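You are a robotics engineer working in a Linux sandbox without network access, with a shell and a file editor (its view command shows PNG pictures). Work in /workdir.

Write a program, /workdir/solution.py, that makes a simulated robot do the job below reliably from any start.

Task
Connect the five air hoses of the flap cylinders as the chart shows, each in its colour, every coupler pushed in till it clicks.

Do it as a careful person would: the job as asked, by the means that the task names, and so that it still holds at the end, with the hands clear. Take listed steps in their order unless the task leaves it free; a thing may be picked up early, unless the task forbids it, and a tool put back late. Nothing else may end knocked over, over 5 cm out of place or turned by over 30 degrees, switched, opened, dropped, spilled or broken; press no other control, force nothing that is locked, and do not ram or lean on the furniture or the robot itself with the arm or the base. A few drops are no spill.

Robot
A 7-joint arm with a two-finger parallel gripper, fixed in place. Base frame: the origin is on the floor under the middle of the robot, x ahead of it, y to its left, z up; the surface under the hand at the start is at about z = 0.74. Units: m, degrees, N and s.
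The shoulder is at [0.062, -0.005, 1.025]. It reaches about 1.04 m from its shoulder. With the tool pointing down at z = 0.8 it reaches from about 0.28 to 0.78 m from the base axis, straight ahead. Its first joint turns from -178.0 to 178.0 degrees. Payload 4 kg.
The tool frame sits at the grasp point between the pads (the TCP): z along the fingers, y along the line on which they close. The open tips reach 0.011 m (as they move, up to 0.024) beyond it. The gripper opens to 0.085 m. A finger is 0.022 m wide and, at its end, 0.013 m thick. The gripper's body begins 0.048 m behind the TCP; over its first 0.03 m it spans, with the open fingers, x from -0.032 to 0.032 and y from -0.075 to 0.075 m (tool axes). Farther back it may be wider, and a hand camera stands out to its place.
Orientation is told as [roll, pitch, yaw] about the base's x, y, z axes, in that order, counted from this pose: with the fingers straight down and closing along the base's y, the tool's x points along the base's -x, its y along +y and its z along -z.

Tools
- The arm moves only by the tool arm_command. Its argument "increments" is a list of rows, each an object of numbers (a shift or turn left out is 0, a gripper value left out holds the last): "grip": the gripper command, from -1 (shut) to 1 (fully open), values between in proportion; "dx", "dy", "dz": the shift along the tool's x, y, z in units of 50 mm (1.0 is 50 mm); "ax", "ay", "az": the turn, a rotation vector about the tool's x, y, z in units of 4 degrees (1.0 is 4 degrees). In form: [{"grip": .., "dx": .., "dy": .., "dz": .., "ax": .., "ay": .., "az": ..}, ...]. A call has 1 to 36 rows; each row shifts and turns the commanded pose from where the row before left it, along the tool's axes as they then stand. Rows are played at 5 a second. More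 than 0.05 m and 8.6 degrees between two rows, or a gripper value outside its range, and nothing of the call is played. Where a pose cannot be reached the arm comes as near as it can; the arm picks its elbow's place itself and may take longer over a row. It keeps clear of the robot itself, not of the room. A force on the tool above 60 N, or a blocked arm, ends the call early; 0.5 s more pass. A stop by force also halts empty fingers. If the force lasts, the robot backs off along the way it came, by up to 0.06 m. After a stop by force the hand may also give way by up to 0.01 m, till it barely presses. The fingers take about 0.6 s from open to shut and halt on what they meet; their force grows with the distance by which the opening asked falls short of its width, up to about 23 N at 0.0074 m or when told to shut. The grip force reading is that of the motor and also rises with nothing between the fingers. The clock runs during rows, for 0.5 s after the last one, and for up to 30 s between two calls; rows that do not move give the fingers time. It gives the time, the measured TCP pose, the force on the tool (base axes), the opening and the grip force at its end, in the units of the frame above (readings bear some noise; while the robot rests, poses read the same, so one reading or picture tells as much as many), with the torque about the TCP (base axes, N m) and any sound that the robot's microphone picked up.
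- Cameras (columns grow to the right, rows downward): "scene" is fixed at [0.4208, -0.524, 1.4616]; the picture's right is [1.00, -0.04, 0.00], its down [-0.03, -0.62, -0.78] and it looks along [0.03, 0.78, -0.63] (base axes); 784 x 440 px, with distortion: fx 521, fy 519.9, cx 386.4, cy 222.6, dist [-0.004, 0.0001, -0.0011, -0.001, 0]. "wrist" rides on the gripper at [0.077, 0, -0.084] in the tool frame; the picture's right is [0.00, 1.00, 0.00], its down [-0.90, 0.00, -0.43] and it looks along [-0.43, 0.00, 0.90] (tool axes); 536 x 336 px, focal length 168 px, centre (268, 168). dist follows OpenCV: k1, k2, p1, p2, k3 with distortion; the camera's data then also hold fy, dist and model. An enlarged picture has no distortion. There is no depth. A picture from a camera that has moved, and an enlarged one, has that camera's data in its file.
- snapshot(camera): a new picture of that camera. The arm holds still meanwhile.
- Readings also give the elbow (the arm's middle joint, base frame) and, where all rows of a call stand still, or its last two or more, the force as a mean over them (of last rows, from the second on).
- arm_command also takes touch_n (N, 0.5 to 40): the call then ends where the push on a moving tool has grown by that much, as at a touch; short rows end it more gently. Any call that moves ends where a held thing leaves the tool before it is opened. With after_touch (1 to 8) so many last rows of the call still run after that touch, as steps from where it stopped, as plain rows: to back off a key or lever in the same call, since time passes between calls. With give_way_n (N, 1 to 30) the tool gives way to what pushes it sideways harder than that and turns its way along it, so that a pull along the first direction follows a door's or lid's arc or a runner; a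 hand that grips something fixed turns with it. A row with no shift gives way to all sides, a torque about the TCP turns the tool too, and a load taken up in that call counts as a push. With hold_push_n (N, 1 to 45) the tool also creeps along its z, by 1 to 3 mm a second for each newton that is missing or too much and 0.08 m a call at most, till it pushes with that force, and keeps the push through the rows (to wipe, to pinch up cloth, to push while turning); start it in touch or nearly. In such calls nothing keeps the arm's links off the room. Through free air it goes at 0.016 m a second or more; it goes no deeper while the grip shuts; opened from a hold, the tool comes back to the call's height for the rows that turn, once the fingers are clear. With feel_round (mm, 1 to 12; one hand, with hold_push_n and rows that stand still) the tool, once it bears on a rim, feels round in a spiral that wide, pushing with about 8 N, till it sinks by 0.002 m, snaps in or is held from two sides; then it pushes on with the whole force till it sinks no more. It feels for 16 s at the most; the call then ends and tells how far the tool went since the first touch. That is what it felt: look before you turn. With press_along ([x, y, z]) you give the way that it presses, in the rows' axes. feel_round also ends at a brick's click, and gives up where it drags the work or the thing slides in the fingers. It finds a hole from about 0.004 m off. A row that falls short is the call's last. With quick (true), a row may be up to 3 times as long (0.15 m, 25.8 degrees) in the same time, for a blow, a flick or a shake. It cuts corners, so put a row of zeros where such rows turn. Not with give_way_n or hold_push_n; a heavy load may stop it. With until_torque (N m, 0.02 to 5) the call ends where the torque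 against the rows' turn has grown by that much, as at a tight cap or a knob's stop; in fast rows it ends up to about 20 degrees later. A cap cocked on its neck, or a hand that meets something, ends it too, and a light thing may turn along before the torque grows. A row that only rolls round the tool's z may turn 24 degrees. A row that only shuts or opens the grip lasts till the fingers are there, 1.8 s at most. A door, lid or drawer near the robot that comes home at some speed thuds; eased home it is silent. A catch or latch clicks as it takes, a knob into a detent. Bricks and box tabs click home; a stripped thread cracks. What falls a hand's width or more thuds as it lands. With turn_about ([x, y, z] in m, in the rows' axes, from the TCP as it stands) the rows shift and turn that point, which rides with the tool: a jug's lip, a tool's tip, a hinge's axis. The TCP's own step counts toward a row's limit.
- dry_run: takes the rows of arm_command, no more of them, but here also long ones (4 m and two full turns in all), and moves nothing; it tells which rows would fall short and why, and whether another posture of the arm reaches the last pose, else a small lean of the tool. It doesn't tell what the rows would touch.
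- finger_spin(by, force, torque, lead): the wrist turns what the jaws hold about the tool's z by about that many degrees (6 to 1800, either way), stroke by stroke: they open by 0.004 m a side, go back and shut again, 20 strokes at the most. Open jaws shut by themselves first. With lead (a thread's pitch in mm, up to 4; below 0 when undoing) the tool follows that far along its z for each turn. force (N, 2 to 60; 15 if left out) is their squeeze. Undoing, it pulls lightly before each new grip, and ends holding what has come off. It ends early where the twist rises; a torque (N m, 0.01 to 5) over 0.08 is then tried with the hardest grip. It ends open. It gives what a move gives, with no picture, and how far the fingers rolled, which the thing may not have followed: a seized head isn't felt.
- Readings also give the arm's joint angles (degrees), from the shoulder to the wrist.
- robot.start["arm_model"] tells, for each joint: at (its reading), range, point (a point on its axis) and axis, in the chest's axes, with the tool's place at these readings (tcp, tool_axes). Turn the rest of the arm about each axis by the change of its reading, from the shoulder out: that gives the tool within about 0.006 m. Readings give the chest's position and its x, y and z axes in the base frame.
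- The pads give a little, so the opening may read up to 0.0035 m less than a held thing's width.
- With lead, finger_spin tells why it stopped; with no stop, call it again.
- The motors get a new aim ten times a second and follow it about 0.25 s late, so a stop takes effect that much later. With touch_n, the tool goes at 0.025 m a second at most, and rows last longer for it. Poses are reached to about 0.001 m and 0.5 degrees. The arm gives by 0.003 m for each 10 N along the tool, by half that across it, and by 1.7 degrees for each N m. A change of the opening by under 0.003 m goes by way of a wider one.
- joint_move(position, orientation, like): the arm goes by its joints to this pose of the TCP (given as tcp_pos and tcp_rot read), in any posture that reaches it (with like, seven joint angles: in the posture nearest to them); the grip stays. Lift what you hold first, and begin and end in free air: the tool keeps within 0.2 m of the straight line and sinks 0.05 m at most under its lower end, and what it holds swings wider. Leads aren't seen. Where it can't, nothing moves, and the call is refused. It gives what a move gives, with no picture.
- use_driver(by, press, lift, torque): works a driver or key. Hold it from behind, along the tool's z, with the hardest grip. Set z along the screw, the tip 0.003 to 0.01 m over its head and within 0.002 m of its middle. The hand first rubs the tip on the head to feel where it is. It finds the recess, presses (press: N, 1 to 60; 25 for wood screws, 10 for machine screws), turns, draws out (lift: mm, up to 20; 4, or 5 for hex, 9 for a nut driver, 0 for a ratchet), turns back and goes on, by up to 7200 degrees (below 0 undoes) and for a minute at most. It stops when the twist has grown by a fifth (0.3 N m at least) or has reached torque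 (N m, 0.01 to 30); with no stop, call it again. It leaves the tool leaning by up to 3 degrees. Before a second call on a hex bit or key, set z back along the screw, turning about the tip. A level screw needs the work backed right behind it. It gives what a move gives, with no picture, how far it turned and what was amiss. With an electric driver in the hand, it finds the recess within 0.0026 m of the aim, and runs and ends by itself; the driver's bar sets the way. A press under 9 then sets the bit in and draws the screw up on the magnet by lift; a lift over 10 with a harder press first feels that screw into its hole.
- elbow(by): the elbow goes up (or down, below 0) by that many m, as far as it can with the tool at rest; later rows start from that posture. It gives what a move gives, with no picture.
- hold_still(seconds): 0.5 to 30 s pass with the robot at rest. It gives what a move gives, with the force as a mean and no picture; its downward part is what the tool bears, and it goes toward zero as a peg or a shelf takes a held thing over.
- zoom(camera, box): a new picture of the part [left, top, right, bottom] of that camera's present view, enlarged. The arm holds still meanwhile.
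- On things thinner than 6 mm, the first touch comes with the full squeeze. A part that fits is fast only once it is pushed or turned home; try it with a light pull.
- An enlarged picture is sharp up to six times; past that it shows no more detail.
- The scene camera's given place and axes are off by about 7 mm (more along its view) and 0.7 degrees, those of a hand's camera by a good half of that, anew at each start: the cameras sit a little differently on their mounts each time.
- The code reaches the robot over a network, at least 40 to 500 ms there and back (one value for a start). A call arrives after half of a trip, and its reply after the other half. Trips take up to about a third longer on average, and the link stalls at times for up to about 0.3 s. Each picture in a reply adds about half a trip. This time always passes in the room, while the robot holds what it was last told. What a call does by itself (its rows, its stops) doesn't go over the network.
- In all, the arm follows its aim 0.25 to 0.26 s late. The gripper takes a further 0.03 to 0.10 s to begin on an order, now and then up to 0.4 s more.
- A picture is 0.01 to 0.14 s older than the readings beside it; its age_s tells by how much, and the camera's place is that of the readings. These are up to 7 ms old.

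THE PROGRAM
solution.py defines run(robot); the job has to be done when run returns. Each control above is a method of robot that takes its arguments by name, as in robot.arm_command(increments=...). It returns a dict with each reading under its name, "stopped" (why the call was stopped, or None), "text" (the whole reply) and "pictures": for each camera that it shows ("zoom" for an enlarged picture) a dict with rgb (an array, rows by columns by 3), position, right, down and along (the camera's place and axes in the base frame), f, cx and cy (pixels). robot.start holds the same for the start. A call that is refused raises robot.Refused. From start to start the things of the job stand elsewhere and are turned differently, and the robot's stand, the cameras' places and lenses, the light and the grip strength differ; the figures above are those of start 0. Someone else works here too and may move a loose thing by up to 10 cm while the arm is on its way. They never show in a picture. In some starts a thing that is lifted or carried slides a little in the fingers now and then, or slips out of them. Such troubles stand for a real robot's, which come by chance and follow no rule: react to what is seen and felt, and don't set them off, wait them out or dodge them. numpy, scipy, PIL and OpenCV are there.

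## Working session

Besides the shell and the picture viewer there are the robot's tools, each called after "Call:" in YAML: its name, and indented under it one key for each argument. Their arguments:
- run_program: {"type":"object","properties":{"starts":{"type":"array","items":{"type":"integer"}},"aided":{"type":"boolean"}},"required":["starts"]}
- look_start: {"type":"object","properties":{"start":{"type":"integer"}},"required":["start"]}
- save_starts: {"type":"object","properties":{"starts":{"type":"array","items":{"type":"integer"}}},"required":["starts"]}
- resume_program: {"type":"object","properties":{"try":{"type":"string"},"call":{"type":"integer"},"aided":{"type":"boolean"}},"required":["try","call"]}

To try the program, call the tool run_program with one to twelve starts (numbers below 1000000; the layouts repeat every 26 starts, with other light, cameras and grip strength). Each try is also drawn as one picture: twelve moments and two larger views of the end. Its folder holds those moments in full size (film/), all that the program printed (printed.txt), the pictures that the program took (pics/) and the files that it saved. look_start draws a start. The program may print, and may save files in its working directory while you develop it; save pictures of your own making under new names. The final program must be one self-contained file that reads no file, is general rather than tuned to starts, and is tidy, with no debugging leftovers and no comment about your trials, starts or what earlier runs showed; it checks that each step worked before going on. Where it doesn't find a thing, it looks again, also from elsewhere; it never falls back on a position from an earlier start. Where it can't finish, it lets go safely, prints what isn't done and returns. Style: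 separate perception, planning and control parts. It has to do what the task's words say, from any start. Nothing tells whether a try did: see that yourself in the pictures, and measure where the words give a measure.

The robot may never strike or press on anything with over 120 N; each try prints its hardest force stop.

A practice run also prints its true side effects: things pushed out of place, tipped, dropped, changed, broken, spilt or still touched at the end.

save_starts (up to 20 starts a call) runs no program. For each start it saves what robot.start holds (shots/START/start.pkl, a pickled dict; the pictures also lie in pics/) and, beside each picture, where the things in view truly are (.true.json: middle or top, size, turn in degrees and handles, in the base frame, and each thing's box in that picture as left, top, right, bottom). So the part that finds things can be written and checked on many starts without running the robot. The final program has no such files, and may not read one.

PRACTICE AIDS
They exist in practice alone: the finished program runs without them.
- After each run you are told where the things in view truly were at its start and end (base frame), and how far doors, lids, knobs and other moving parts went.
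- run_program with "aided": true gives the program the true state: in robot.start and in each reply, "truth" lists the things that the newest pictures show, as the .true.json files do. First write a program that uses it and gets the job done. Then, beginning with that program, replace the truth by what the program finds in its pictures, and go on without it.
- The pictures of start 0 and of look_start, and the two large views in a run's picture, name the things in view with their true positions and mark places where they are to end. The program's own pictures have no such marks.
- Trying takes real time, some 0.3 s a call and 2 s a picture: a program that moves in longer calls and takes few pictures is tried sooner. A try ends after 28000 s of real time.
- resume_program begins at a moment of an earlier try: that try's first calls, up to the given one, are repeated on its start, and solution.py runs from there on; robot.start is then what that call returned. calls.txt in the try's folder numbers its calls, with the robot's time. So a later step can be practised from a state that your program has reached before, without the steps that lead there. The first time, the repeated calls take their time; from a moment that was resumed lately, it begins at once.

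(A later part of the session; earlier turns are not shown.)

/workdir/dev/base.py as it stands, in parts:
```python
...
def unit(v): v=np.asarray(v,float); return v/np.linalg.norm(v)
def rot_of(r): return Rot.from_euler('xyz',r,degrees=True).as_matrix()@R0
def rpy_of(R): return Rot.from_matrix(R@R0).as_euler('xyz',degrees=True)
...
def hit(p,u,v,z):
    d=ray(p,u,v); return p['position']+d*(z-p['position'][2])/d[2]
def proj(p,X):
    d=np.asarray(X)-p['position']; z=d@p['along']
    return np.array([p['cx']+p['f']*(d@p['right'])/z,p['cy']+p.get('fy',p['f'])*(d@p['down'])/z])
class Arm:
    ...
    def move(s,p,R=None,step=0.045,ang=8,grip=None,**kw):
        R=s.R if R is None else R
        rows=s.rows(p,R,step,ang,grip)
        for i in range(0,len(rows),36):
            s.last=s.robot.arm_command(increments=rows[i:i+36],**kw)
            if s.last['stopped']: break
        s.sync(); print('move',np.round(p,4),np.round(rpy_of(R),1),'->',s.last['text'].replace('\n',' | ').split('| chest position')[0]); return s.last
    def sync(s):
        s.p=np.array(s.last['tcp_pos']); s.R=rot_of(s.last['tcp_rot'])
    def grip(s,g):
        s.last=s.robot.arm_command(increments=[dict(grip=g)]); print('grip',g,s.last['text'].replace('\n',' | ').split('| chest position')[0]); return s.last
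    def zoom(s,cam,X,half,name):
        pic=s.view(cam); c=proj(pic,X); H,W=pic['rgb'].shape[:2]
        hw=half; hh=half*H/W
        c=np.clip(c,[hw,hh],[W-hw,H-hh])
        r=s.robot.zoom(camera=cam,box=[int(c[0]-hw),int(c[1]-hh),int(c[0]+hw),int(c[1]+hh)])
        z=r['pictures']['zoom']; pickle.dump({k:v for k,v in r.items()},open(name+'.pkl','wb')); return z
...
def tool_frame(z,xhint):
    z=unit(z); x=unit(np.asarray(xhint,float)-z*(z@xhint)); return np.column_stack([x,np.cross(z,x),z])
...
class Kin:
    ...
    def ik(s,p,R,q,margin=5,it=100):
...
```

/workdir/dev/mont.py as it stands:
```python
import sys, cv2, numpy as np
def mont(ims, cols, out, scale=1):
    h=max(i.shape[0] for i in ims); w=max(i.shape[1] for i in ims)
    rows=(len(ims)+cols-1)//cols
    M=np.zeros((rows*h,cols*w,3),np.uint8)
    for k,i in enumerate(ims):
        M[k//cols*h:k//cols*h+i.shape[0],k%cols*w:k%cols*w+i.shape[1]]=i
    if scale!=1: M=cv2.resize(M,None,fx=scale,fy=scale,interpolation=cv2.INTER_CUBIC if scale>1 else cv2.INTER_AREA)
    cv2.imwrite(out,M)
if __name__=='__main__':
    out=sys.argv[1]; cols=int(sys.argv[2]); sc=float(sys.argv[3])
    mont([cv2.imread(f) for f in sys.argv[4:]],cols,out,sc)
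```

Call:
run_program:
  starts: [0]

```text
start 0: the program ran to its end; ended at 48 s after 49 calls; force stops 0; side effects: none; picture: runs/005_start0/film.png
truly, at the start (base frame, m): air hose middle [0.185, 0.451, 0.744]; hose coupler middle [0.052, 0.586, 0.747], turned 49.0 degrees; hose coupler middle [0.311, 0.309, 0.747], turned -139.0 degrees; air hose middle [0.245, 0.457, 0.744]; hose coupler middle [0.106, 0.586, 0.747], turned 54.0 degrees; hose coupler middle [0.379, 0.322, 0.747], turned -138.0 degrees; air hose middle [0.386, 0.419, 0.744]; hose coupler middle [0.24, 0.54, 0.747], turned 53.0 degrees; hose coupler middle [0.529, 0.294, 0.747], turned -134.0 degrees; air hose middle [0.542, 0.119, 0.745]; hose coupler middle [0.452, 0.286, 0.747], turned 29.0 degrees; hose coupler middle [0.616, -0.055, 0.747], turned -158.0 degrees; air hose middle [0.616, 0.084, 0.744]; hose coupler middle [0.474, 0.209, 0.747], turned 53.0 degrees; hose coupler middle [0.747, -0.054, 0.747], turned -143.0 degrees; hose chart middle [0.811, 0.477, 0.873], turned -44.0 degrees
truly, at the end (base frame, m): air hose middle [0.185, 0.451, 0.744]; hose coupler middle [0.311, 0.309, 0.747], turned -139.0 degrees; air hose middle [0.245, 0.457, 0.744]; hose coupler middle [0.379, 0.322, 0.747], turned -138.0 degrees; air hose middle [0.386, 0.419, 0.744]; hose coupler middle [0.24, 0.54, 0.747], turned 53.0 degrees; hose coupler middle [0.529, 0.294, 0.747], turned -134.0 degrees; air hose middle [0.542, 0.119, 0.745]; hose coupler middle [0.452, 0.286, 0.747], turned 29.0 degrees; hose coupler middle [0.616, -0.055, 0.747], turned -158.0 degrees; air hose middle [0.616, 0.084, 0.744]; hose coupler middle [0.474, 0.209, 0.747], turned 53.0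 degrees; hose coupler middle [0.747, -0.054, 0.747], turned -143.0 degrees
] -> clock: 31.1 | tcp_pos: [0.5509, -0.0012, 1.0002] | tcp_rot: [0.1, -0.4, -0.1] | force: [0.1, 1.1, -0.4] | ft_torque: [0.04, -0.02, 0.03] | opening: 0.0854 | grasp_force: 0.0 | joint angles: [-26.8, 33.7, -45.9, 79.2, 24.1, 76.7, 160.4] | elbow: [0.2635, -0.1104, 1.3759] | joints allow a turn about the tool's z of: [360.0, -40.0] 
move [0.55 0.   1.  ] [  0.   0. -90.] -> clock: 34.2 | tcp_pos: [0.5489, 0.0007, 0.9992] | tcp_rot: [-0.4, 0.0, -90.1] | force: [0.6, -0.5, -0.7] | ft_torque: [0.01, 0.04, 0.02] | opening: 0.0854 | grasp_force: 0.0 | joint angles: [-14.6, 29.0, -23.7, 79.4, 11.7, 74.4, 80.3] | elbow: [0.2555, -0.0568, 1.3952] | joints allow a turn about the tool's z of: [320.0, -140.0] 
grip -0.67 clock: 35.6 | tcp_pos: [0.5489, 0.0006, 0.9991] | tcp_rot: [-0.4, 0.0, -90.0] | force: [0.1, -0.3, -0.3] | mean force: [-0.29, 0.09, 0.21] | ft_torque: [0.05, 0.02, 0.0] | opening: 0.0137 | grasp_force: 0.0 | joint angles: [-14.7, 29.0, -23.8, 79.4, 11.7, 74.4, 80.4] | elbow: [0.2555, -0.0568, 1.3952] | joints allow a turn about the tool's z of: [320.0, -140.0] 
move [0.55 0.   1.  ] [0. 0. 0.] -> clock: 39.1 | tcp_pos: [0.5494, 0.0001, 1.0011] | tcp_rot: [0.0, -0.2, 0.0] | force: [0.0, 0.3, 1.2] | ft_torque: [-0.01, -0.05, 0.0] | opening: 0.0137 | grasp_force: 0.2 | joint angles: [-26.5, 33.5, -45.5, 79.2, 23.8, 76.9, 160.5] | elbow: [0.2593, -0.1066, 1.3782] | joints allow a turn about the tool's z of: [360.0, -50.0] 
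move [ 0.45 -0.05  1.33] [  0. -80.   0.] -> clock: 42.9 | tcp_pos: [0.4491, -0.0491, 1.3303] | tcp_rot: [0.6, -79.9, -0.6] | force: [-0.4, 0.1, -0.2] | ft_torque: [0.01, -0.02, 0.0] | opening: 0.0137 | grasp_force: 0.0 | joint angles: [-146.0, 37.3, -155.6, 120.6, 57.3, 19.2, 136.4] | elbow: [-0.1573, -0.1277, 1.3603] | joints allow a turn about the tool's z of: [360.0, -60.0] 
solution.py:88: UserWarning: Gimbal lock detected. Setting third angle to zero since it is not possible to uniquely determine all angles.
  a.move([0.45,-0.05,1.33],rot_of([0,-80,0])); a.move([0.75,-0.05,1.15],rot_of([-40,-90,0])); a.zoom('scene',a.p-0.15*a.R[:,2],200,f'g{k}'); k+=1
move [ 0.75 -0.05  1.15] [-40. -90.   0.] -> clock: 47.6 | tcp_pos: [0.7508, -0.0464, 1.1529] | tcp_rot: [148.4, -89.7, 171.8] | force: [0.4, 0.1, 0.3] | ft_torque: [-0.02, 0.02, -0.07] | opening: 0.0137 | grasp_force: 0.0 | joint angles: [-15.6, 52.3, -60.9, 95.5, 136.2, 99.0, 63.3] | elbow: [0.3743, -0.0975, 1.2847] | joints allow a turn about the tool's z of: [270.0, -120.0]
```

```bash
cd /workdir; cat > dev/pk.py <<'E'
import sys,pickle,cv2
sys.path.insert(0,'/workdir/dev')
from mont import mont
out=sys.argv[1]; cols=int(sys.argv[2]); sc=float(sys.argv[3])
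ims=[]
for f in sys.argv[4:]:
    d=pickle.load(open(f,'rb')); p=list(d['pictures'].values())[0] if 'pictures' in d else d
    im=p['rgb'][...,::-1].copy(); cv2.putText(im,f.split('/')[-1][:-4],(5,20),0,0.6,(0,0,255),2); ims.append(im)
mont(ims,cols,out,sc)
E
R=runs/005_start0; python3 dev/pk.py dev/a.png 3 0.8 $R/c?.pkl; python3 dev/pk.py dev/b.png 2 1 $R/g9.pkl $R/g1?.pkl
```

```text
(no output)
```

View /workdir/dev/a.png

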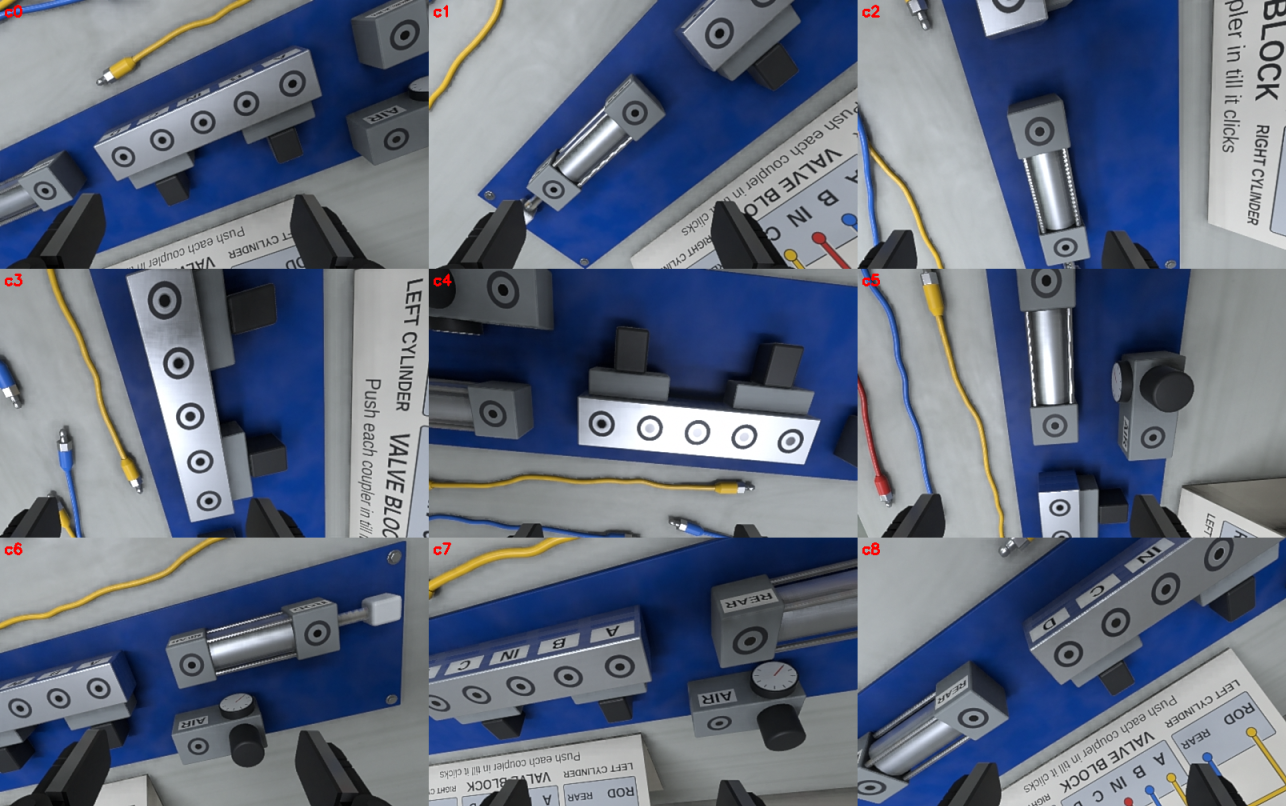

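View /workdir/dev/b.png

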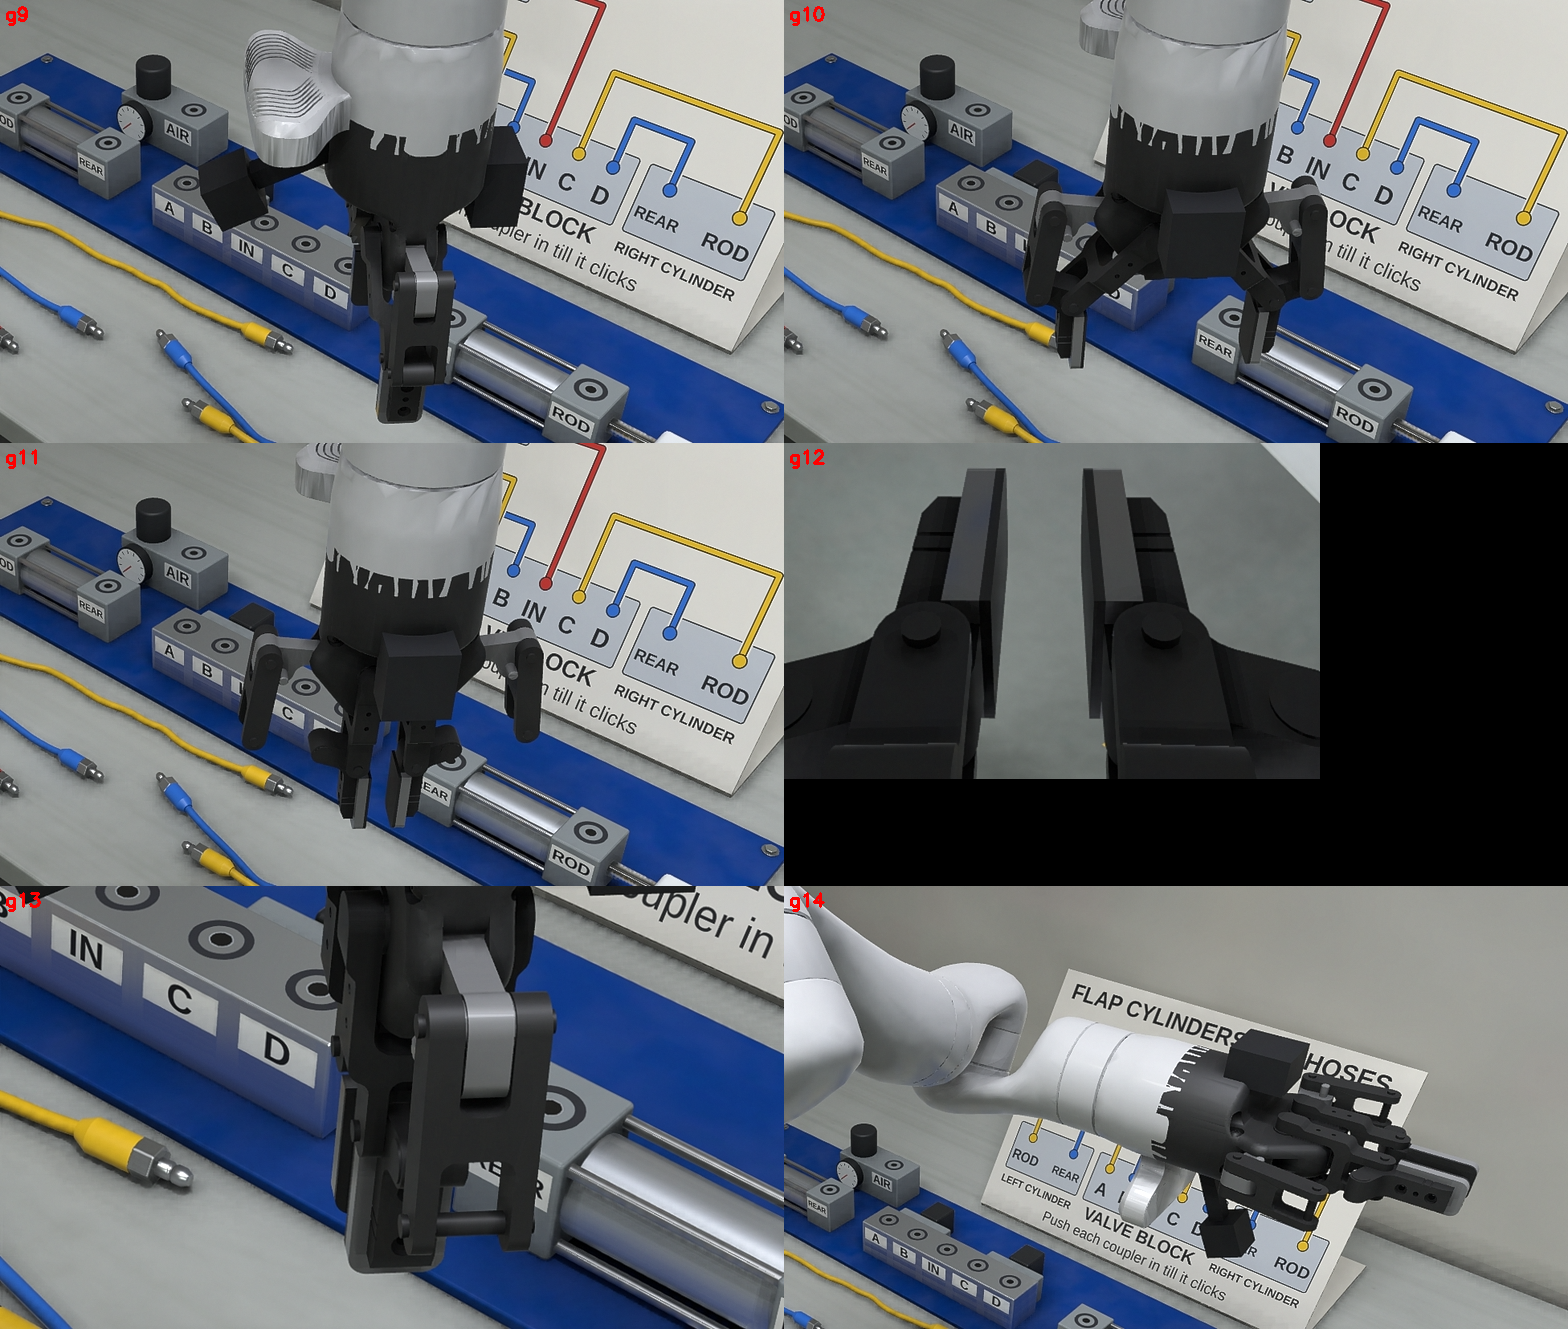

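```bash
cd /workdir; cat > dev/t3.py <<'E'
import json,cv2,numpy as np,pickle,sys,glob
sys.path.insert(0,'dev')
from base import *
from mont import mont
from scipy.optimize import least_squares
def projv(p,X):
    d=X-p['position']; z=d@p['along']; return p['cx']+p['f']*(d@p['right'])/z,p['cy']+p['f']*(d@p['down'])/z
res=0.0004
def ring_t(ro=0.012,ri=0.0093,R=0.015):
    n=int(R/res); g=np.arange(-n,n+1)*res; r=np.hypot(*np.meshgrid(g,g))
    s=lambda x:np.clip(x/res+.5,0,1)
    t=1-s(ro-r)*s(r-ri); m=((r<R)&(r>0.006)).astype('f4')
    return t.astype('f4'),m
T,M=ring_t()
def find(p,X,w=0.015):
    n=int((w+0.015)/res); g=np.arange(-n,n+1)*res; U,V=np.meshgrid(g,g)
    P=X+np.stack([U,V,0*U],-1); a,b=projv(p,P)
    H,W=p['rgb'].shape[:2]
    im=cv2.remap(p['rgb'].astype('f4').mean(2),a.astype('f4'),b.astype('f4'),cv2.INTER_LINEAR,borderMode=cv2.BORDER_REPLICATE)
    r=np.nan_to_num(cv2.matchTemplate(im,T,cv2.TM_CCOEFF_NORMED,mask=M),posinf=0,neginf=0); j,i=np.unravel_index(r.argmax(),r.shape)
    if not(0<i<r.shape[1]-1 and 0<j<r.shape[0]-1): return None,0
    f=lambda l,c,h:0.5*(l-h)/(l-2*c+h)
    o=np.array([i+f(*r[j,i-1:i+2]),j+f(*r[j-1:j+2,i])])-(r.shape[0]-1)/2
    return X+np.r_[o*res,0],r.max()
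n=np.array([.7071,.7071,0]); t=np.array([n[1],-n[0],0]); up=np.array([0,0,1.])
vb=np.array([0.5457,0.4072,0.79])
L={'A':(-.088,0,0),'B':(-.044,0,0),'IN':(0,0,0),'C':(.044,0,0),'D':(.088,0,0),'Lrear':(-.19,0,0),'Lrod':(-.31,0,0),'Rrear':(.19,0,0),'Rrod':(.31,0,0),'AIR':(-.17,.095,0)}
X0={k:vb+v[0]*t+v[1]*n for k,v in L.items()}
pics=[pickle.load(open(f,'rb')) for f in sorted(glob.glob('runs/005_start0/c?.pkl'))]
def cam(d,x):
    p=dict(d['pictures']['zoom']); C=np.column_stack([p['right'],p['down'],p['along']]); R=rot_of(d['tcp_rot'])
    p['position']=p['position']+R@x[:3]; C=R@Rot.from_rotvec(x[3:6]).as_matrix()@R.T@C; p['right'],p['down'],p['along']=C.T; p['f']=p['f']*(1+x[6]); return p
x=np.zeros(7); names=list(X0)
for it in range(3):
    obs=[]
    for i,d in enumerate(pics):
        p=cam(d,x)
        for k in names:
            c=proj(p,X0[k])
            if not(25<c[0]<511 and 25<c[1]<311): continue
            Y,s=find(p,X0[k],0.02 if it==0 else 0.005)
            if s>0.7: obs.append((i,names.index(k),proj(p,Y),s))
    def fun(v):
        ps=[cam(d,v[:7]) for d in pics]; X=v[7:].reshape(-1,3)
        return np.r_[np.concatenate([proj(ps[i],X[k])-uv for i,k,uv,s in obs]),v[:3]/0.02,v[3:7]/0.02,(v[7:]-v0[7:])/0.1]
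    v0=np.r_[x,np.concatenate([X0[k] for k in names])]
    r=least_squares(fun,v0,x_scale=0.001,loss='soft_l1'); x=r.x[:7]; X=r.x[7:].reshape(-1,3); X0=dict(zip(names,X))
    print(len(obs),np.std(r.fun[:2*len(obs)]),x[:3]*1000,np.degrees(x[3:6]),x[6],np.mean([o[3] for o in obs]))
tt=unit((X0['Rrod']-X0['Lrod'])*[1,1,0]); nn=np.cross(up,tt); print(np.degrees(np.arctan2(nn[1],nn[0])),X0['IN'])
for k in names: print(k,np.round([(X0[k]-X0['IN'])@tt,(X0[k]-X0['IN'])@nn,X0[k][2]],4),sum(o[1]==names.index(k) for o in obs))
for d in pics:
    p=d['pictures']['zoom']; R=rot_of(d['tcp_rot']); print((R.T@(p['position']-d['tcp_pos'])).round(4),(R.T@p['along']).round(4),(R.T@p['right']).round(4))
pickle.dump((x,X0),open('dev/cal0.pkl','wb'))
# ring profile
p=cam(pickle.load(open('runs/004_start0/z4.pkl','rb')),x); Y,s=find(p,X0['IN'],0.005); print(Y-X0['IN'])
a=np.linspace(0,6.28,90)
for r in np.arange(0.003,0.0135,0.0005):
    u,v=projv(p,Y+r*np.c_[np.cos(a),np.sin(a),0*a]); print(round(r,4),int(cv2.remap(p['rgb'].astype('f4').mean(2),u[None].astype('f4'),v[None].astype('f4'),1).mean()),end='; ')
E
python3 dev/t3.py
```

```text
Traceback (most recent call last):
  File "/workdir/dev/t3.py", line 37, in <module>
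    p=cam(d,x)
  File "/workdir/dev/t3.py", line 31, in cam
    p=dict(d['pictures']['zoom']); C=np.column_stack([p['right'],p['down'],p['along']]); R=rot_of(d['tcp_rot'])
                                                                                                  ~^^^^^^^^^^^
KeyError: 'tcp_rot'
```

```bash
cd /workdir; python3 - <<'E'
s=open('dev/t3.py').read()
s=s.replace("R=rot_of(d['tcp_rot'])\n    p['position']","R=C@CAMR.T\n    p['position']")
s=s.replace("def cam(d,x):","sa,ca=0.4308,0.9024\nCAMR=np.array([[0,1,0],[-ca,0,-sa],[-sa,0,ca]]).T\ndef cam(d,x):")
s=s.replace("for d in pics:\n    p=d['pictures']['zoom']; R=rot_of","print(pics[0].keys(),pics[0]['text'])\nfor s_ in range(26):\n    d=pickle.load(open(f'shots/{s_}/start.pkl','rb')); p=d['pictures']['wrist']; R=rot_of")
open('dev/t3.py','w').write(s)
E
python3 dev/t3.py
```

```text
31 0.13895945368097465 [ 2.04728826  1.61226231 -5.42773548] [ 0.02284104  0.15184819 -0.43747315] 0.00027798184501852743 0.7463882
32 0.14590772594533713 [ 3.14170087  1.30488488 -6.23484469] [-0.04456672  0.03427489 -0.41760663] 0.0052861568783831876 0.83695185
32 0.14466817832056122 [ 3.12948226  1.30724477 -6.22939618] [-0.04420322  0.03579855 -0.41684211] 0.005227428401899908 0.8408735
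43.21711614558168 [0.53419956 0.39185609 0.78922559]
A [-0.0879 -0.0027  0.789 ] 6
B [-0.044  -0.0014  0.789 ] 5
IN [0.     0.     0.7892] 5
C [0.0439 0.0013 0.7894] 5
D [0.0878 0.0026 0.7894] 5
Lrear [-0.1932  0.013   0.79  ] 0
Lrod [-0.3132  0.0092  0.79  ] 0
Rrear [0.1846 0.0057 0.7896] 4
Rrod [0.3045 0.0092 0.7897] 2
AIR [-0.1762  0.1086  0.79  ] 0
dict_keys(['stopped', 'text', '2.06 times; it has an f, cx and cy of its own', 'pictures']) 2.06 times; it has an f, cx and cy of its own
[ 0.0769 -0.0003 -0.0841] [-0.4314 -0.0016  0.9022] [-0.0016  1.      0.001 ]
[ 0.077  0.    -0.084] [-4.302e-01  3.000e-04  9.027e-01] [ 3.e-04  1.e+00 -1.e-04]
[ 0.0768  0.0002 -0.0844] [-0.4315  0.001   0.9021] [ 6.e-04  1.e+00 -7.e-04]
[ 0.0765 -0.0002 -0.0843] [-4.295e-01 -4.000e-04  9.030e-01] [0.0014 1.     0.0012]
[ 0.0765  0.     -0.0843] [-4.311e-01 -5.000e-04  9.023e-01] [-5.e-04  1.e+00  3.e-04]
[ 0.0772  0.0001 -0.0839] [-4.296e-01 -5.000e-04  9.030e-01] [-3.e-04  1.e+00  3.e-04]
[ 0.0766 -0.0001 -0.0839] [-0.4304 -0.0012  0.9026] [2.0e-04 1.0e+00 1.4e-03]
[ 0.0768 -0.0001 -0.0839] [-4.327e-01 -4.000e-04  9.015e-01] [2.e-04 1.e+00 5.e-04]
[ 0.077  -0.0003 -0.084 ] [-0.4297 -0.0011  0.903 ] [0.     1.     0.0012]
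[ 0.0769  0.0002 -0.0843] [-4.313e-01  4.000e-04  9.022e-01] [-1.e-04  1.e+00 -6.e-04]
[ 0.077   0.     -0.0842] [-0.4302 -0.0016  0.9027] [-0.0012  1.      0.0012]
[ 0.0768 -0.0001 -0.084 ] [-0.4307 -0.001   0.9025] [4.0e-04 1.0e+00 1.2e-03]
[ 0.0768  0.0001 -0.0843] [-0.4307  0.0014  0.9025] [ 8.0e-04  1.0e+00 -1.2e-03]
[ 0.0768  0.0003 -0.0842] [-4.317e-01 -1.000e-04  9.021e-01] [1.2e-03 1.0e+00 6.0e-04]
[ 0.0768 -0.0001 -0.0844] [-4.301e-01 -3.000e-04  9.028e-01] [2.e-04 1.e+00 5.e-04]
[ 0.0766  0.     -0.0843] [-4.314e-01  6.000e-04  9.022e-01] [ 4.e-04  1.e+00 -6.e-04]
[ 0.0766 -0.0002 -0.0843] [-4.300e-01  3.000e-04  9.028e-01] [ 6.e-04  1.e+00 -1.e-04]
[ 0.0768  0.0003 -0.0841] [-4.308e-01 -7.000e-04  9.024e-01] [-0.0015  1.      0.    ]
[ 0.0766  0.0004 -0.0841] [-4.298e-01  2.000e-04  9.029e-01] [-3.e-04  1.e+00 -4.e-04]
[ 0.0769 -0.0001 -0.0844] [-0.4312 -0.0012  0.9022] [-4.0e-04  1.0e+00  1.2e-03]
[ 0.0765  0.0003 -0.084 ] [-0.4304 -0.001   0.9026] [-1.1e-03  1.0e+00  8.0e-04]
[ 0.0768  0.0002 -0.0841] [-0.4306 -0.0012  0.9026] [-1.e-03  1.e+00  9.e-04]
[ 0.0768  0.0002 -0.0842] [-4.314e-01 -6.000e-04  9.022e-01] [0.e+00 1.e+00 5.e-04]
[ 0.0772 -0.0003 -0.0838] [-4.304e-01  1.000e-04  9.026e-01] [-1.6e-03  1.0e+00 -9.0e-04]
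[ 0.0771  0.0004 -0.0843] [-0.4302 -0.001   0.9027] [-1.0e-04  1.0e+00  1.1e-03]
[ 0.0769 -0.0003 -0.084 ] [-4.291e-01 -1.000e-04  9.032e-01] [6.e-04 1.e+00 5.e-04]
[-0.00028725  0.00028951  0.        ]
0.003 19; 0.0035 17; 0.004 86; 0.0045 121; 0.005 131; 0.0055 135; 0.006 136; 0.0065 135; 0.007 135; 0.0075 136; 0.008 137; 0.0085 66; 0.009 50; 0.0095 51; 0.01 51; 0.0105 51; 0.011 51; 0.0115 49; 0.012 98; 0.0125 137; 0.013 135; 
```

```bash
cd /workdir; sed -i "s/ri=0.0093/ri=0.0084/; s/^vb=np.array.*/vb=np.array([0.5342,0.3919,0.7895])/; s/(-.19,0,0)/(-.185,0,0)/; s/(-.31,0,0)/(-.305,0,0)/; s/(-.17,.095,0)/(-.17,.095,0)/; s/^print(pics\[0\].keys().*//; s/for s_ in range(26)/for s_ in range(0)/; s/0.02 if it==0/0.02 if it<2/; s/range(3):/range(4):/" dev/t3.py; python3 dev/t3.py | head -16; sed -i 's/v\[3:7\]\/0.02/v[3:6]\/0.02,v[6]*1e4/' dev/t3.py;  python3 dev/t3.py | head -15
```

```text
39 0.14375894883486243 [ 3.1712562   1.28292738 -6.04702265] [-0.04669536  0.00738836 -0.42353896] 0.004496867223607501 0.91823244
43 0.13847516373491195 [ 3.15801239  1.21079613 -6.10301596] [-0.06328046  0.01126532 -0.42290469] 0.004449194379842115 0.9569028
43 0.1382356417814268 [ 3.15517441  1.21403187 -6.10786397] [-0.06263616  0.01222881 -0.42264117] 0.004466421935751896 0.95722795
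43 0.1382276258984943 [ 3.15534932  1.21380785 -6.10889126] [-0.06266945  0.01233784 -0.42264959] 0.004472204950911191 0.9572171
45.02006313979082 [0.53418634 0.39181832 0.78924622]
A [-0.0879  0.      0.7891] 6
B [-0.044   0.      0.7891] 5
IN [0.     0.     0.7892] 5
C [ 0.0439 -0.      0.7894] 5
D [ 8.790e-02 -1.000e-04  7.895e-01] 5
Lrear [-1.850e-01  1.000e-04  7.887e-01] 5
Lrod [-3.048e-01 -3.000e-04  7.893e-01] 1
Rrear [ 1.847e-01 -1.000e-04  7.896e-01] 4
Rrod [ 3.046e-01 -3.000e-04  7.898e-01] 2
AIR [-0.1649  0.0951  0.7889] 5
[-0.00025942  0.0003025   0.        ]
39 0.15323724960486154 [ 2.65578833  1.20643048 -5.15695417] [-0.06248693  0.01864209 -0.43100822] 3.0517221495167313e-07 0.91823244
43 0.1490571102682888 [ 2.49582745  1.22621521 -5.32489372] [-0.0580307   0.05853902 -0.42645558] 3.787996630547689e-07 0.9562734
43 0.14897948081085718 [ 2.48737157  1.22649701 -5.32877111] [-0.05802517  0.06018904 -0.42646416] 3.7748985250314754e-07 0.95670724
43 0.1489740760695681 [ 2.48709322  1.22665885 -5.3285614 ] [-0.05798216  0.060229   -0.42645758] 3.777008582440764e-07 0.9566948
45.019933231914344 [0.5342159  0.39179603 0.78931695]
A [-0.0879 -0.      0.7892] 6
B [-0.044  -0.      0.7892] 5
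IN [0.     0.     0.7893] 5
C [ 4.390e-02 -1.000e-04  7.895e-01] 5
D [ 8.790e-02 -1.000e-04  7.896e-01] 5
Lrear [-1.850e-01  1.000e-04  7.889e-01] 5
Lrod [-3.049e-01 -3.000e-04  7.893e-01] 1
Rrear [ 1.847e-01 -2.000e-04  7.898e-01] 4
Rrod [ 3.047e-01 -3.000e-04  7.897e-01] 2
AIR [-0.1649  0.095   0.789 ] 5
```

```bash
cd /workdir; cat >> dev/base.py <<'E'
UP=np.array([0,0,1.])
def cpl(tr):
    out=[]
    for x in tr:
        if x['name']=='hose coupler':
            out.append((np.array(x['centre']),x['yaw'],x['tilt']))
    return out
def show(robot,a,name,X,half=200):
    r=robot.snapshot(camera='scene'); print(name,[(list(c),y,t) for c,y,t in [(c.tolist(),y,t) for c,y,t in cpl(r.get('truth',[]))]]); a.zoom('scene',X,half,name)
def jmove(a,kin,p,R,seeds):
    best=None
    for q0 in seeds:
        q=kin.ik(p,R,q0)
        if q is not None: best=q;break
    print('jmove',best)
    a.last=a.robot.joint_move(position=[float(v) for v in p],orientation=[float(v) for v in rpy_of(R)],like=[float(v) for v in best]); a.sync(); print(a.last['text'].replace('\n',' | '))
E
cat dev/base.py > solution.py; cat >> solution.py <<'E'
def run(robot):
    a=Arm(robot); kin=Kin(robot.start)
    n=unit([1,1,0]); t=unit([1,-1,0]); IN=np.array([0.5342,0.3918,0.7893])
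    c=np.array([0.529,0.294,0.747]); az=np.radians(-134+90); d=np.array([np.cos(az),np.sin(az),0])
    th=np.radians(35); z=d*np.sin(th)-UP*np.cos(th); R=tool_frame(z,d)
    corner=c-0.0100*d; corner[2]=0.7405
    P=corner-0.0235*z+0.011*R[:,0]
    jmove(a,kin,P+0.15*UP,R,[[30,30,0,90,0,60,-75]])
    a.grip(-0.2)
    a.move(P+0.03*UP,R); a.zoom('wrist',c,60,'w0')
    a.move(P,R,step=0.01,touch_n=5); a.grip(-1)
    cl=a.R.T@(c-a.p); dl=a.R.T@d; print('in hand',cl,dl)
    a.zoom('wrist',c,45,'w1'); show(robot,a,'s1',c,130)
    a.move(a.p+0.15*UP,step=0.03); a.zoom('wrist',a.p+a.R@cl,45,'w2'); show(robot,a,'s2',a.p)
    port=IN-0.088*t
    Ri=tool_frame(n*np.cos(th)-UP*np.sin(th),-UP)
    Pi=port+0.0235*UP-Ri@cl
    a.move(Pi+0.10*UP,Ri,step=0.03,ang=6); a.zoom('wrist',a.p+a.R@cl,45,'w3'); show(robot,a,'s3',a.p)
    a.move(Pi+0.006*UP,Ri,step=0.02);a.move(Pi+0.004*UP,Ri); a.zoom('wrist',a.p+a.R@cl,45,'w4'); show(robot,a,'s4',port,66)
    for k in range(10):
        a.move(Pi-0.002*k*UP,Ri)
        if a.last['force'][2]>30 or 'click' in a.last['text']: break
    a.zoom('wrist',a.p+a.R@cl,45,'w5'); show(robot,a,'s5',port,66)
    a.grip(-0.3); a.move(a.p-0.1*a.R[:,2],step=0.02); show(robot,a,'s6',port)
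    robot.hold_still(seconds=3); show(robot,a,'s7',port)
E
```

```text
(no output)
```

Call:
run_program:
  starts: [0]
  aided: true

```text
start 0: the program ran to its end; ended at 45 s after 48 calls; force stops 0; side effects: none; picture: runs/006_start0/film.png
truly, at the start (base frame, m): air hose middle [0.185, 0.451, 0.744]; hose coupler middle [0.052, 0.586, 0.747], turned 49.0 degrees; hose coupler middle [0.311, 0.309, 0.747], turned -139.0 degrees; air hose middle [0.245, 0.457, 0.744]; hose coupler middle [0.106, 0.586, 0.747], turned 54.0 degrees; hose coupler middle [0.379, 0.322, 0.747], turned -138.0 degrees; air hose middle [0.386, 0.419, 0.744]; hose coupler middle [0.24, 0.54, 0.747], turned 53.0 degrees; hose coupler middle [0.529, 0.294, 0.747], turned -134.0 degrees; air hose middle [0.542, 0.119, 0.745]; hose coupler middle [0.452, 0.286, 0.747], turned 29.0 degrees; hose coupler middle [0.616, -0.055, 0.747], turned -158.0 degrees; air hose middle [0.616, 0.084, 0.744]; hose coupler middle [0.474, 0.209, 0.747], turned 53.0 degrees; hose coupler middle [0.747, -0.054, 0.747], turned -143.0 degrees; hose chart middle [0.811, 0.477, 0.873], turned -44.0 degrees
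truly, at the end (base frame, m): air hose middle [0.185, 0.451, 0.744]; hose coupler middle [0.052, 0.586, 0.747], turned 49.0 degrees; hose coupler middle [0.311, 0.309, 0.747], turned -139.0 degrees; air hose middle [0.245, 0.457, 0.744]; hose coupler middle [0.379, 0.322, 0.747], turned -138.0 degrees; air hose middle [0.386, 0.419, 0.744]; hose coupler middle [0.24, 0.54, 0.747], turned 53.0 degrees; hose coupler middle [0.529, 0.294, 0.747], turned -134.0 degrees; air hose middle [0.542, 0.119, 0.745]; hose coupler middle [0.452, 0.286, 0.747], turned 29.0 degrees; hose coupler middle [0.616, -0.055, 0.747], turned -158.0 degrees; air hose middle [0.616, 0.084, 0.744]; hose coupler middle [0.474, 0.209, 0.747], turned 53.0 degrees; hose coupler middle [0.747, -0.054, 0.747], turned -143.0 degrees; hose chart middle [0.811, 0.477, 0.873], turned -44.0 degrees
n about the tool's z of: [120.0, -360.0] 
move [0.4479 0.4292 0.8116] [  0. -55.  45.] -> clock: 36.5 | tcp_pos: [0.4475, 0.4287, 0.8128] | tcp_rot: [-0.4, -54.5, 45.3] | force: [-2.1, -2.4, 2.2] | ft_torque: [-0.03, 0.05, -0.01] | opening: 0.0001 | grasp_force: 18.5 | joint angles: [32.6, 51.6, -23.9, 128.9, -15.9, -55.6, -157.0] | elbow: [0.3389, 0.1714, 1.2878] | joints allow a turn about the tool's z of: [120.0, -360.0] 
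move [0.4479 0.4292 0.8096] [  0. -55.  45.] -> clock: 37.3 | tcp_pos: [0.4474, 0.4282, 0.8124] | tcp_rot: [0.2, -55.3, 44.8] | force: [-3.5, -6.6, 7.9] | ft_torque: [-0.02, -0.04, 0.01] | opening: 0.0001 | grasp_force: 18.3 | joint angles: [32.2, 52.4, -24.1, 129.3, -14.9, -57.2, -157.5] | elbow: [0.3463, 0.1706, 1.2829] | joints allow a turn about the tool's z of: [120.0, -360.0] 
s5 [([0.052, 0.586, 0.747], 49.0, 90), ([0.311, 0.309, 0.747], -139.0, 90), ([0.106, 0.586, 0.747], 54.0, 90), ([0.379, 0.322, 0.747], -138.0, 90), ([0.529, 0.294, 0.747], -134.0, 90), ([0.452, 0.286, 0.747], 29.0, 91), ([0.616, -0.055, 0.747], -158.0, 91), ([0.474, 0.209, 0.747], 53.0, 90), ([0.747, -0.054, 0.747], -143.0, 90)]
grip -0.3 clock: 39.2 | tcp_pos: [0.4477, 0.4283, 0.8124] | tcp_rot: [0.4, -55.1, 44.7] | force: [0.1, 1.2, -0.4] | mean force: [0.04, -0.17, 0.45] | ft_torque: [-0.01, 0.02, 0.0] | opening: 0.0299 | grasp_force: 0.1 | joint angles: [32.0, 52.2, -24.2, 129.2, -14.9, -56.9, -157.5] | elbow: [0.3434, 0.1701, 1.2862] | joints allow a turn about the tool's z of: [120.0, -360.0] 
move [0.3893 0.37   0.8693] [  0.2 -55.3  44.8] -> clock: 41.0 | tcp_pos: [0.3908, 0.3725, 0.8661] | tcp_rot: [0.5, -55.1, 44.6] | force: [1.0, 0.5, 0.0] | ft_torque: [0.02, -0.01, 0.02] | opening: 0.0299 | grasp_force: 0.0 | joint angles: [28.7, 43.1, -31.3, 143.8, -19.9, -62.4, -157.3] | elbow: [0.312, 0.1301, 1.3308] | joints allow a turn about the tool's z of: [100.0, -360.0] 
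s6 [([0.052, 0.586, 0.747], 49.0, 90), ([0.311, 0.309, 0.747], -139.0, 90), ([0.379, 0.322, 0.747], -138.0, 90), ([0.529, 0.294, 0.747], -134.0, 90), ([0.452, 0.286, 0.747], 29.0, 91), ([0.616, -0.055, 0.747], -158.0, 91), ([0.474, 0.209, 0.747], 53.0, 90), ([0.747, -0.054, 0.747], -143.0, 90)]
s7 [([0.052, 0.586, 0.747], 49.0, 90), ([0.311, 0.309, 0.747], -139.0, 90), ([0.379, 0.322, 0.747], -138.0, 90), ([0.529, 0.294, 0.747], -134.0, 90), ([0.452, 0.286, 0.747], 29.0, 91), ([0.616, -0.055, 0.747], -158.0, 91), ([0.474, 0.209, 0.747], 53.0, 90), ([0.747, -0.054, 0.747], -143.0, 90)]
```

```bash
cd /workdir; R=runs/006_start0; head -12 $R/printed.txt | cut -c1-330; python3 dev/pk.py dev/a.png 3 0.7 $R/w0.pkl $R/w1.pkl $R/s1.pkl
```

```text
jmove [  60.74921086   41.52420853   15.02090623   82.27764293   28.51336835
   62.47570885 -107.78333671]
clock: 13.2 | tcp_pos: [0.5185, 0.3038, 0.9163] | tcp_rot: [0.5, 35.0, 136.5] | force: [0.2, 0.5, -0.1] | ft_torque: [-0.02, 0.0, 0.01] | opening: 0.0854 | grasp_force: 0.0 | joint angles: [61.5, 41.7, 16.4, 82.1, 27.5, 62.5, -106.6] | elbow: [0.2006, 0.2439, 1.3378] | chest position: [0.0, -0.0001, 1.0248] | chest axes: [[1.0, 
grip -0.2 clock: 14.4 | tcp_pos: [0.5186, 0.3044, 0.9155] | tcp_rot: [-0.1, 35.0, 135.8] | force: [-0.5, 0.5, 0.3] | mean force: [-0.14, -0.03, 0.04] | ft_torque: [-0.04, -0.01, 0.01] | opening: 0.0345 | grasp_force: 0.0 | joint angles: [61.7, 41.7, 16.5, 82.3, 27.5, 62.1, -107.2] | elbow: [0.1996, 0.2448, 1.3384] | joints allow
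move [0.5186 0.3041 0.7961] [  0.  35. 136.] -> clock: 15.8 | tcp_pos: [0.5204, 0.3049, 0.7945] | tcp_rot: [-0.5, 35.0, 135.5] | force: [0.5, -0.4, -0.3] | ft_torque: [0.0, -0.02, -0.02] | opening: 0.0345 | grasp_force: 0.1 | joint angles: [62.4, 52.9, 18.0, 86.7, 28.0, 48.4, -115.3] | elbow: [0.2202, 0.292, 1.2779] | joints all
move [0.5186 0.3041 0.7661] [  0.  35. 136.] -> clock: 17.6 | tcp_pos: [0.5185, 0.3044, 0.7816] | tcp_rot: [-0.7, 34.9, 135.4] | force: [-0.3, -0.6, 0.9] | ft_torque: [0.05, -0.03, 0.01] | opening: 0.0345 | grasp_force: 0.0 | joint angles: [62.1, 53.9, 17.2, 87.3, 29.2, 47.1, -117.2] | elbow: [0.2225, 0.2966, 1.2682] | joints al
grip -1 clock: 18.5 | tcp_pos: [0.5185, 0.3045, 0.7815] | tcp_rot: [-0.2, 35.2, 135.7] | force: [-0.4, 0.2, 0.6] | mean force: [-0.39, -0.13, 0.11] | ft_torque: [-0.01, -0.02, 0.01] | opening: 0.0001 | grasp_force: 19.0 | joint angles: [62.2, 54.2, 17.2, 86.8, 29.1, 47.7, -117.0] | elbow: [0.2268, 0.2976, 1.2703] | joints allow 
in hand [-0.0076755   0.00048245  0.03682966] [ 0.82010691 -0.00348148  0.57219974]
s1 [([0.052, 0.586, 0.747], 49.0, 90), ([0.311, 0.309, 0.747], -139.0, 90), ([0.106, 0.586, 0.747], 54.0, 90), ([0.379, 0.322, 0.747], -138.0, 90), ([0.24, 0.54, 0.747], 53.0, 90), ([0.529, 0.294, 0.747], -134.0, 90), ([0.452, 0.286, 0.747], 29.0, 91), ([0.616, -0.055, 0.747], -158.0, 91), ([0.474, 0.209, 0.747], 53.0, 90), ([0.
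move [0.5185 0.3044 0.9316] [ -0.7  34.9 135.4] -> clock: 20.8 | tcp_pos: [0.5191, 0.305, 0.9314] | tcp_rot: [-0.2, 35.1, 135.7] | force: [0.3, -0.5, -0.4] | ft_torque: [-0.02, 0.02, 0.0] | opening: 0.0001 | grasp_force: 18.9 | joint angles: [61.7, 40.6, 16.7, 81.2, 27.2, 64.0, -106.1] | elbow: [0.194, 0.2409, 1.341] | joints al
s2 [([0.052, 0.586, 0.747], 49.0, 90), ([0.311, 0.309, 0.747], -139.0, 90), ([0.106, 0.586, 0.747], 54.0, 90), ([0.379, 0.322, 0.747], -138.0, 90), ([0.24, 0.54, 0.747], 53.0, 90), ([0.529, 0.294, 0.747], -134.0, 90), ([0.452, 0.286, 0.747], 29.0, 91), ([0.616, -0.055, 0.747], -158.0, 91), ([0.474, 0.209, 0.747], 53.0, 90), ([0.
move [0.4479 0.4292 0.9276] [  0. -55.  45.] -> clock: 26.0 | tcp_pos: [0.4473, 0.4297, 0.9275] | tcp_rot: [0.2, -55.0, 44.8] | force: [0.8, -1.8, -0.6] | ft_torque: [0.03, 0.03, 0.02] | opening: 0.0001 | grasp_force: 19.0 | joint angles: [33.0, 31.1, -22.7, 127.5, -22.7, -35.1, -156.1] | elbow: [0.241, 0.1106, 1.3842] | joints 
```

View /workdir/dev/a.png

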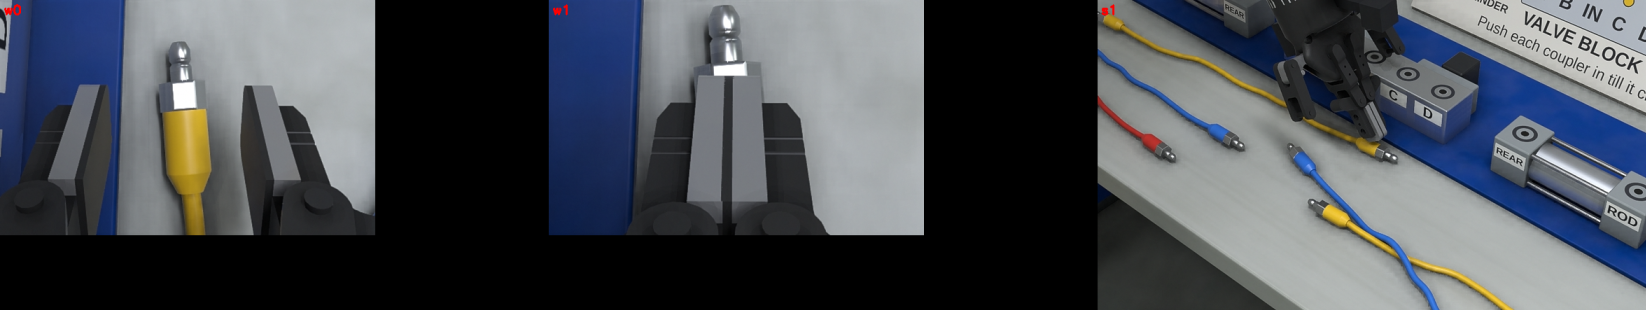

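```bash
cd /workdir; R=runs/006_start0; sed -n 5p $R/printed.txt | cut -c300-900; python3 - <<'E'
import pickle,sys,cv2,numpy as np
sys.path.insert(0,'dev')
from base import *
from mont import mont
ims=[]
for f,P,rpy,plane in [('g9',[0.5509, -0.0012, 1.0002],[0.1, -0.4, -0.1],'xz'),('g10',[0.5489, 0.0007, 0.9992],[-0.4,0,-90.1],'yz'),('g11',[0.5489, 0.0007, 0.9992],[-0.4,0,-90.1],'yz')]:
    p=pickle.load(open(f'runs/005_start0/{f}.pkl','rb'))['pictures']['zoom']; R=rot_of(rpy)
    a=np.arange(-0.11,0.11,0.0004); b=np.arange(-0.2,0.04,0.0004); A,B=np.meshgrid(a,b)
    X=np.array(P)+A[...,None]*R[:,0 if plane=='xz' else 1]+B[...,None]*R[:,2]
    d=X-p['position']; z=d@p['along']; u=p['cx']+p['f']*(d@p['right'])/z; v=p['cy']+p['f']*(d@p['down'])/z
    im=cv2.remap(p['rgb'],u.astype('f4'),v.astype('f4'),1)[...,::-1]; im=(255*(im/255.)**0.6).astype('u1').copy()
    for k in range(-10,11,2):
        x=int((k*0.01+0.11)/0.0004); cv2.line(im,(x,0),(x,600),(0,255,0) if k else (0,0,255),1); cv2.putText(im,str(k),(x+2,12),0,0.4,(0,0,255))
    for k in range(-20,4,2):
        y=int((k*0.01+0.2)/0.0004); cv2.line(im,(0,y),(550,y),(0,255,0) if k else (0,0,255),1); cv2.putText(im,str(k),(2,y-2),0,0.4,(0,0,255))
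    ims.append(im)
mont(ims,3,'dev/a.png')
E
```

```text
02, 0.292, 1.2779] | joints allow a turn about the tool's z of: [130.0, -320.0] 
```

View /workdir/dev/a.png

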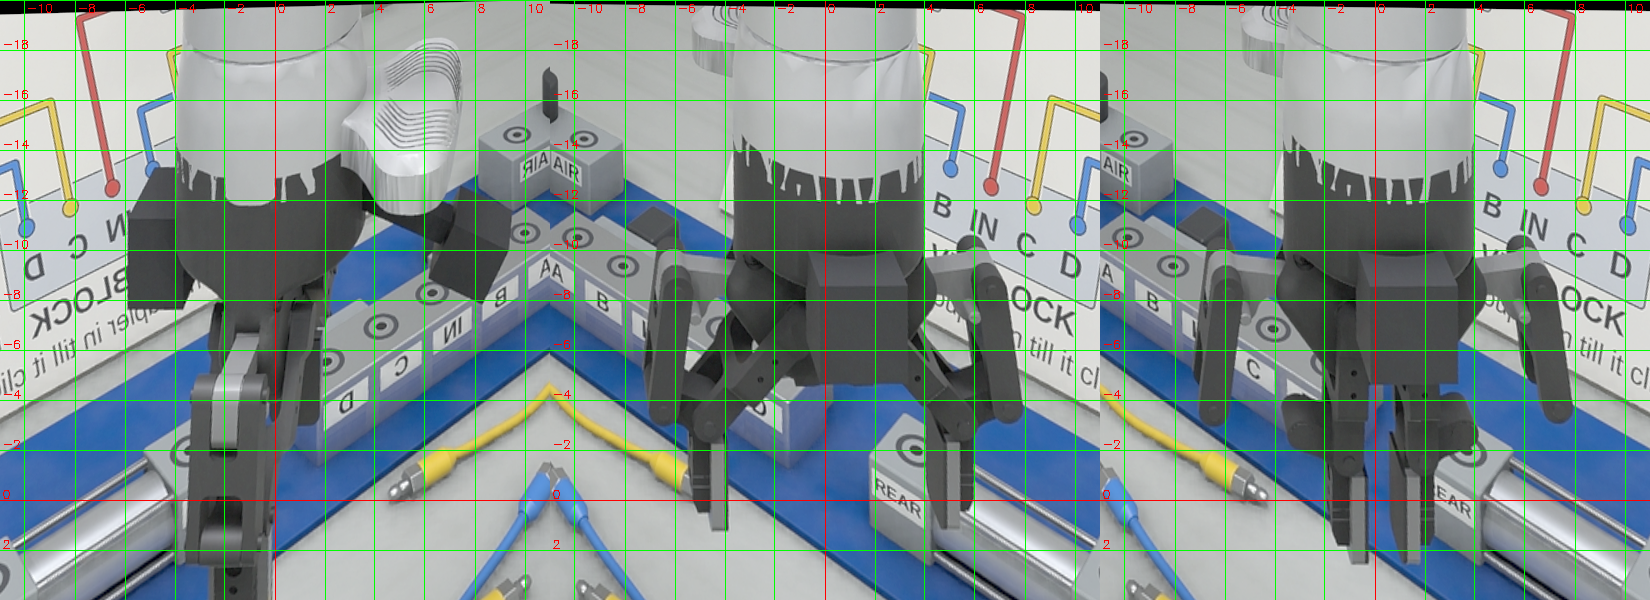

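```bash
cd /workdir; R=runs/006_start0; sed -n 6p $R/printed.txt | cut -c300-900; grep -o "| [^|]*\(touch\|stop\|sound\)[^|]*|" $R/printed.txt
```

```text
25, 0.2966, 1.2682] | joints allow a turn about the tool's z of: [120.0, -320.0] 
```

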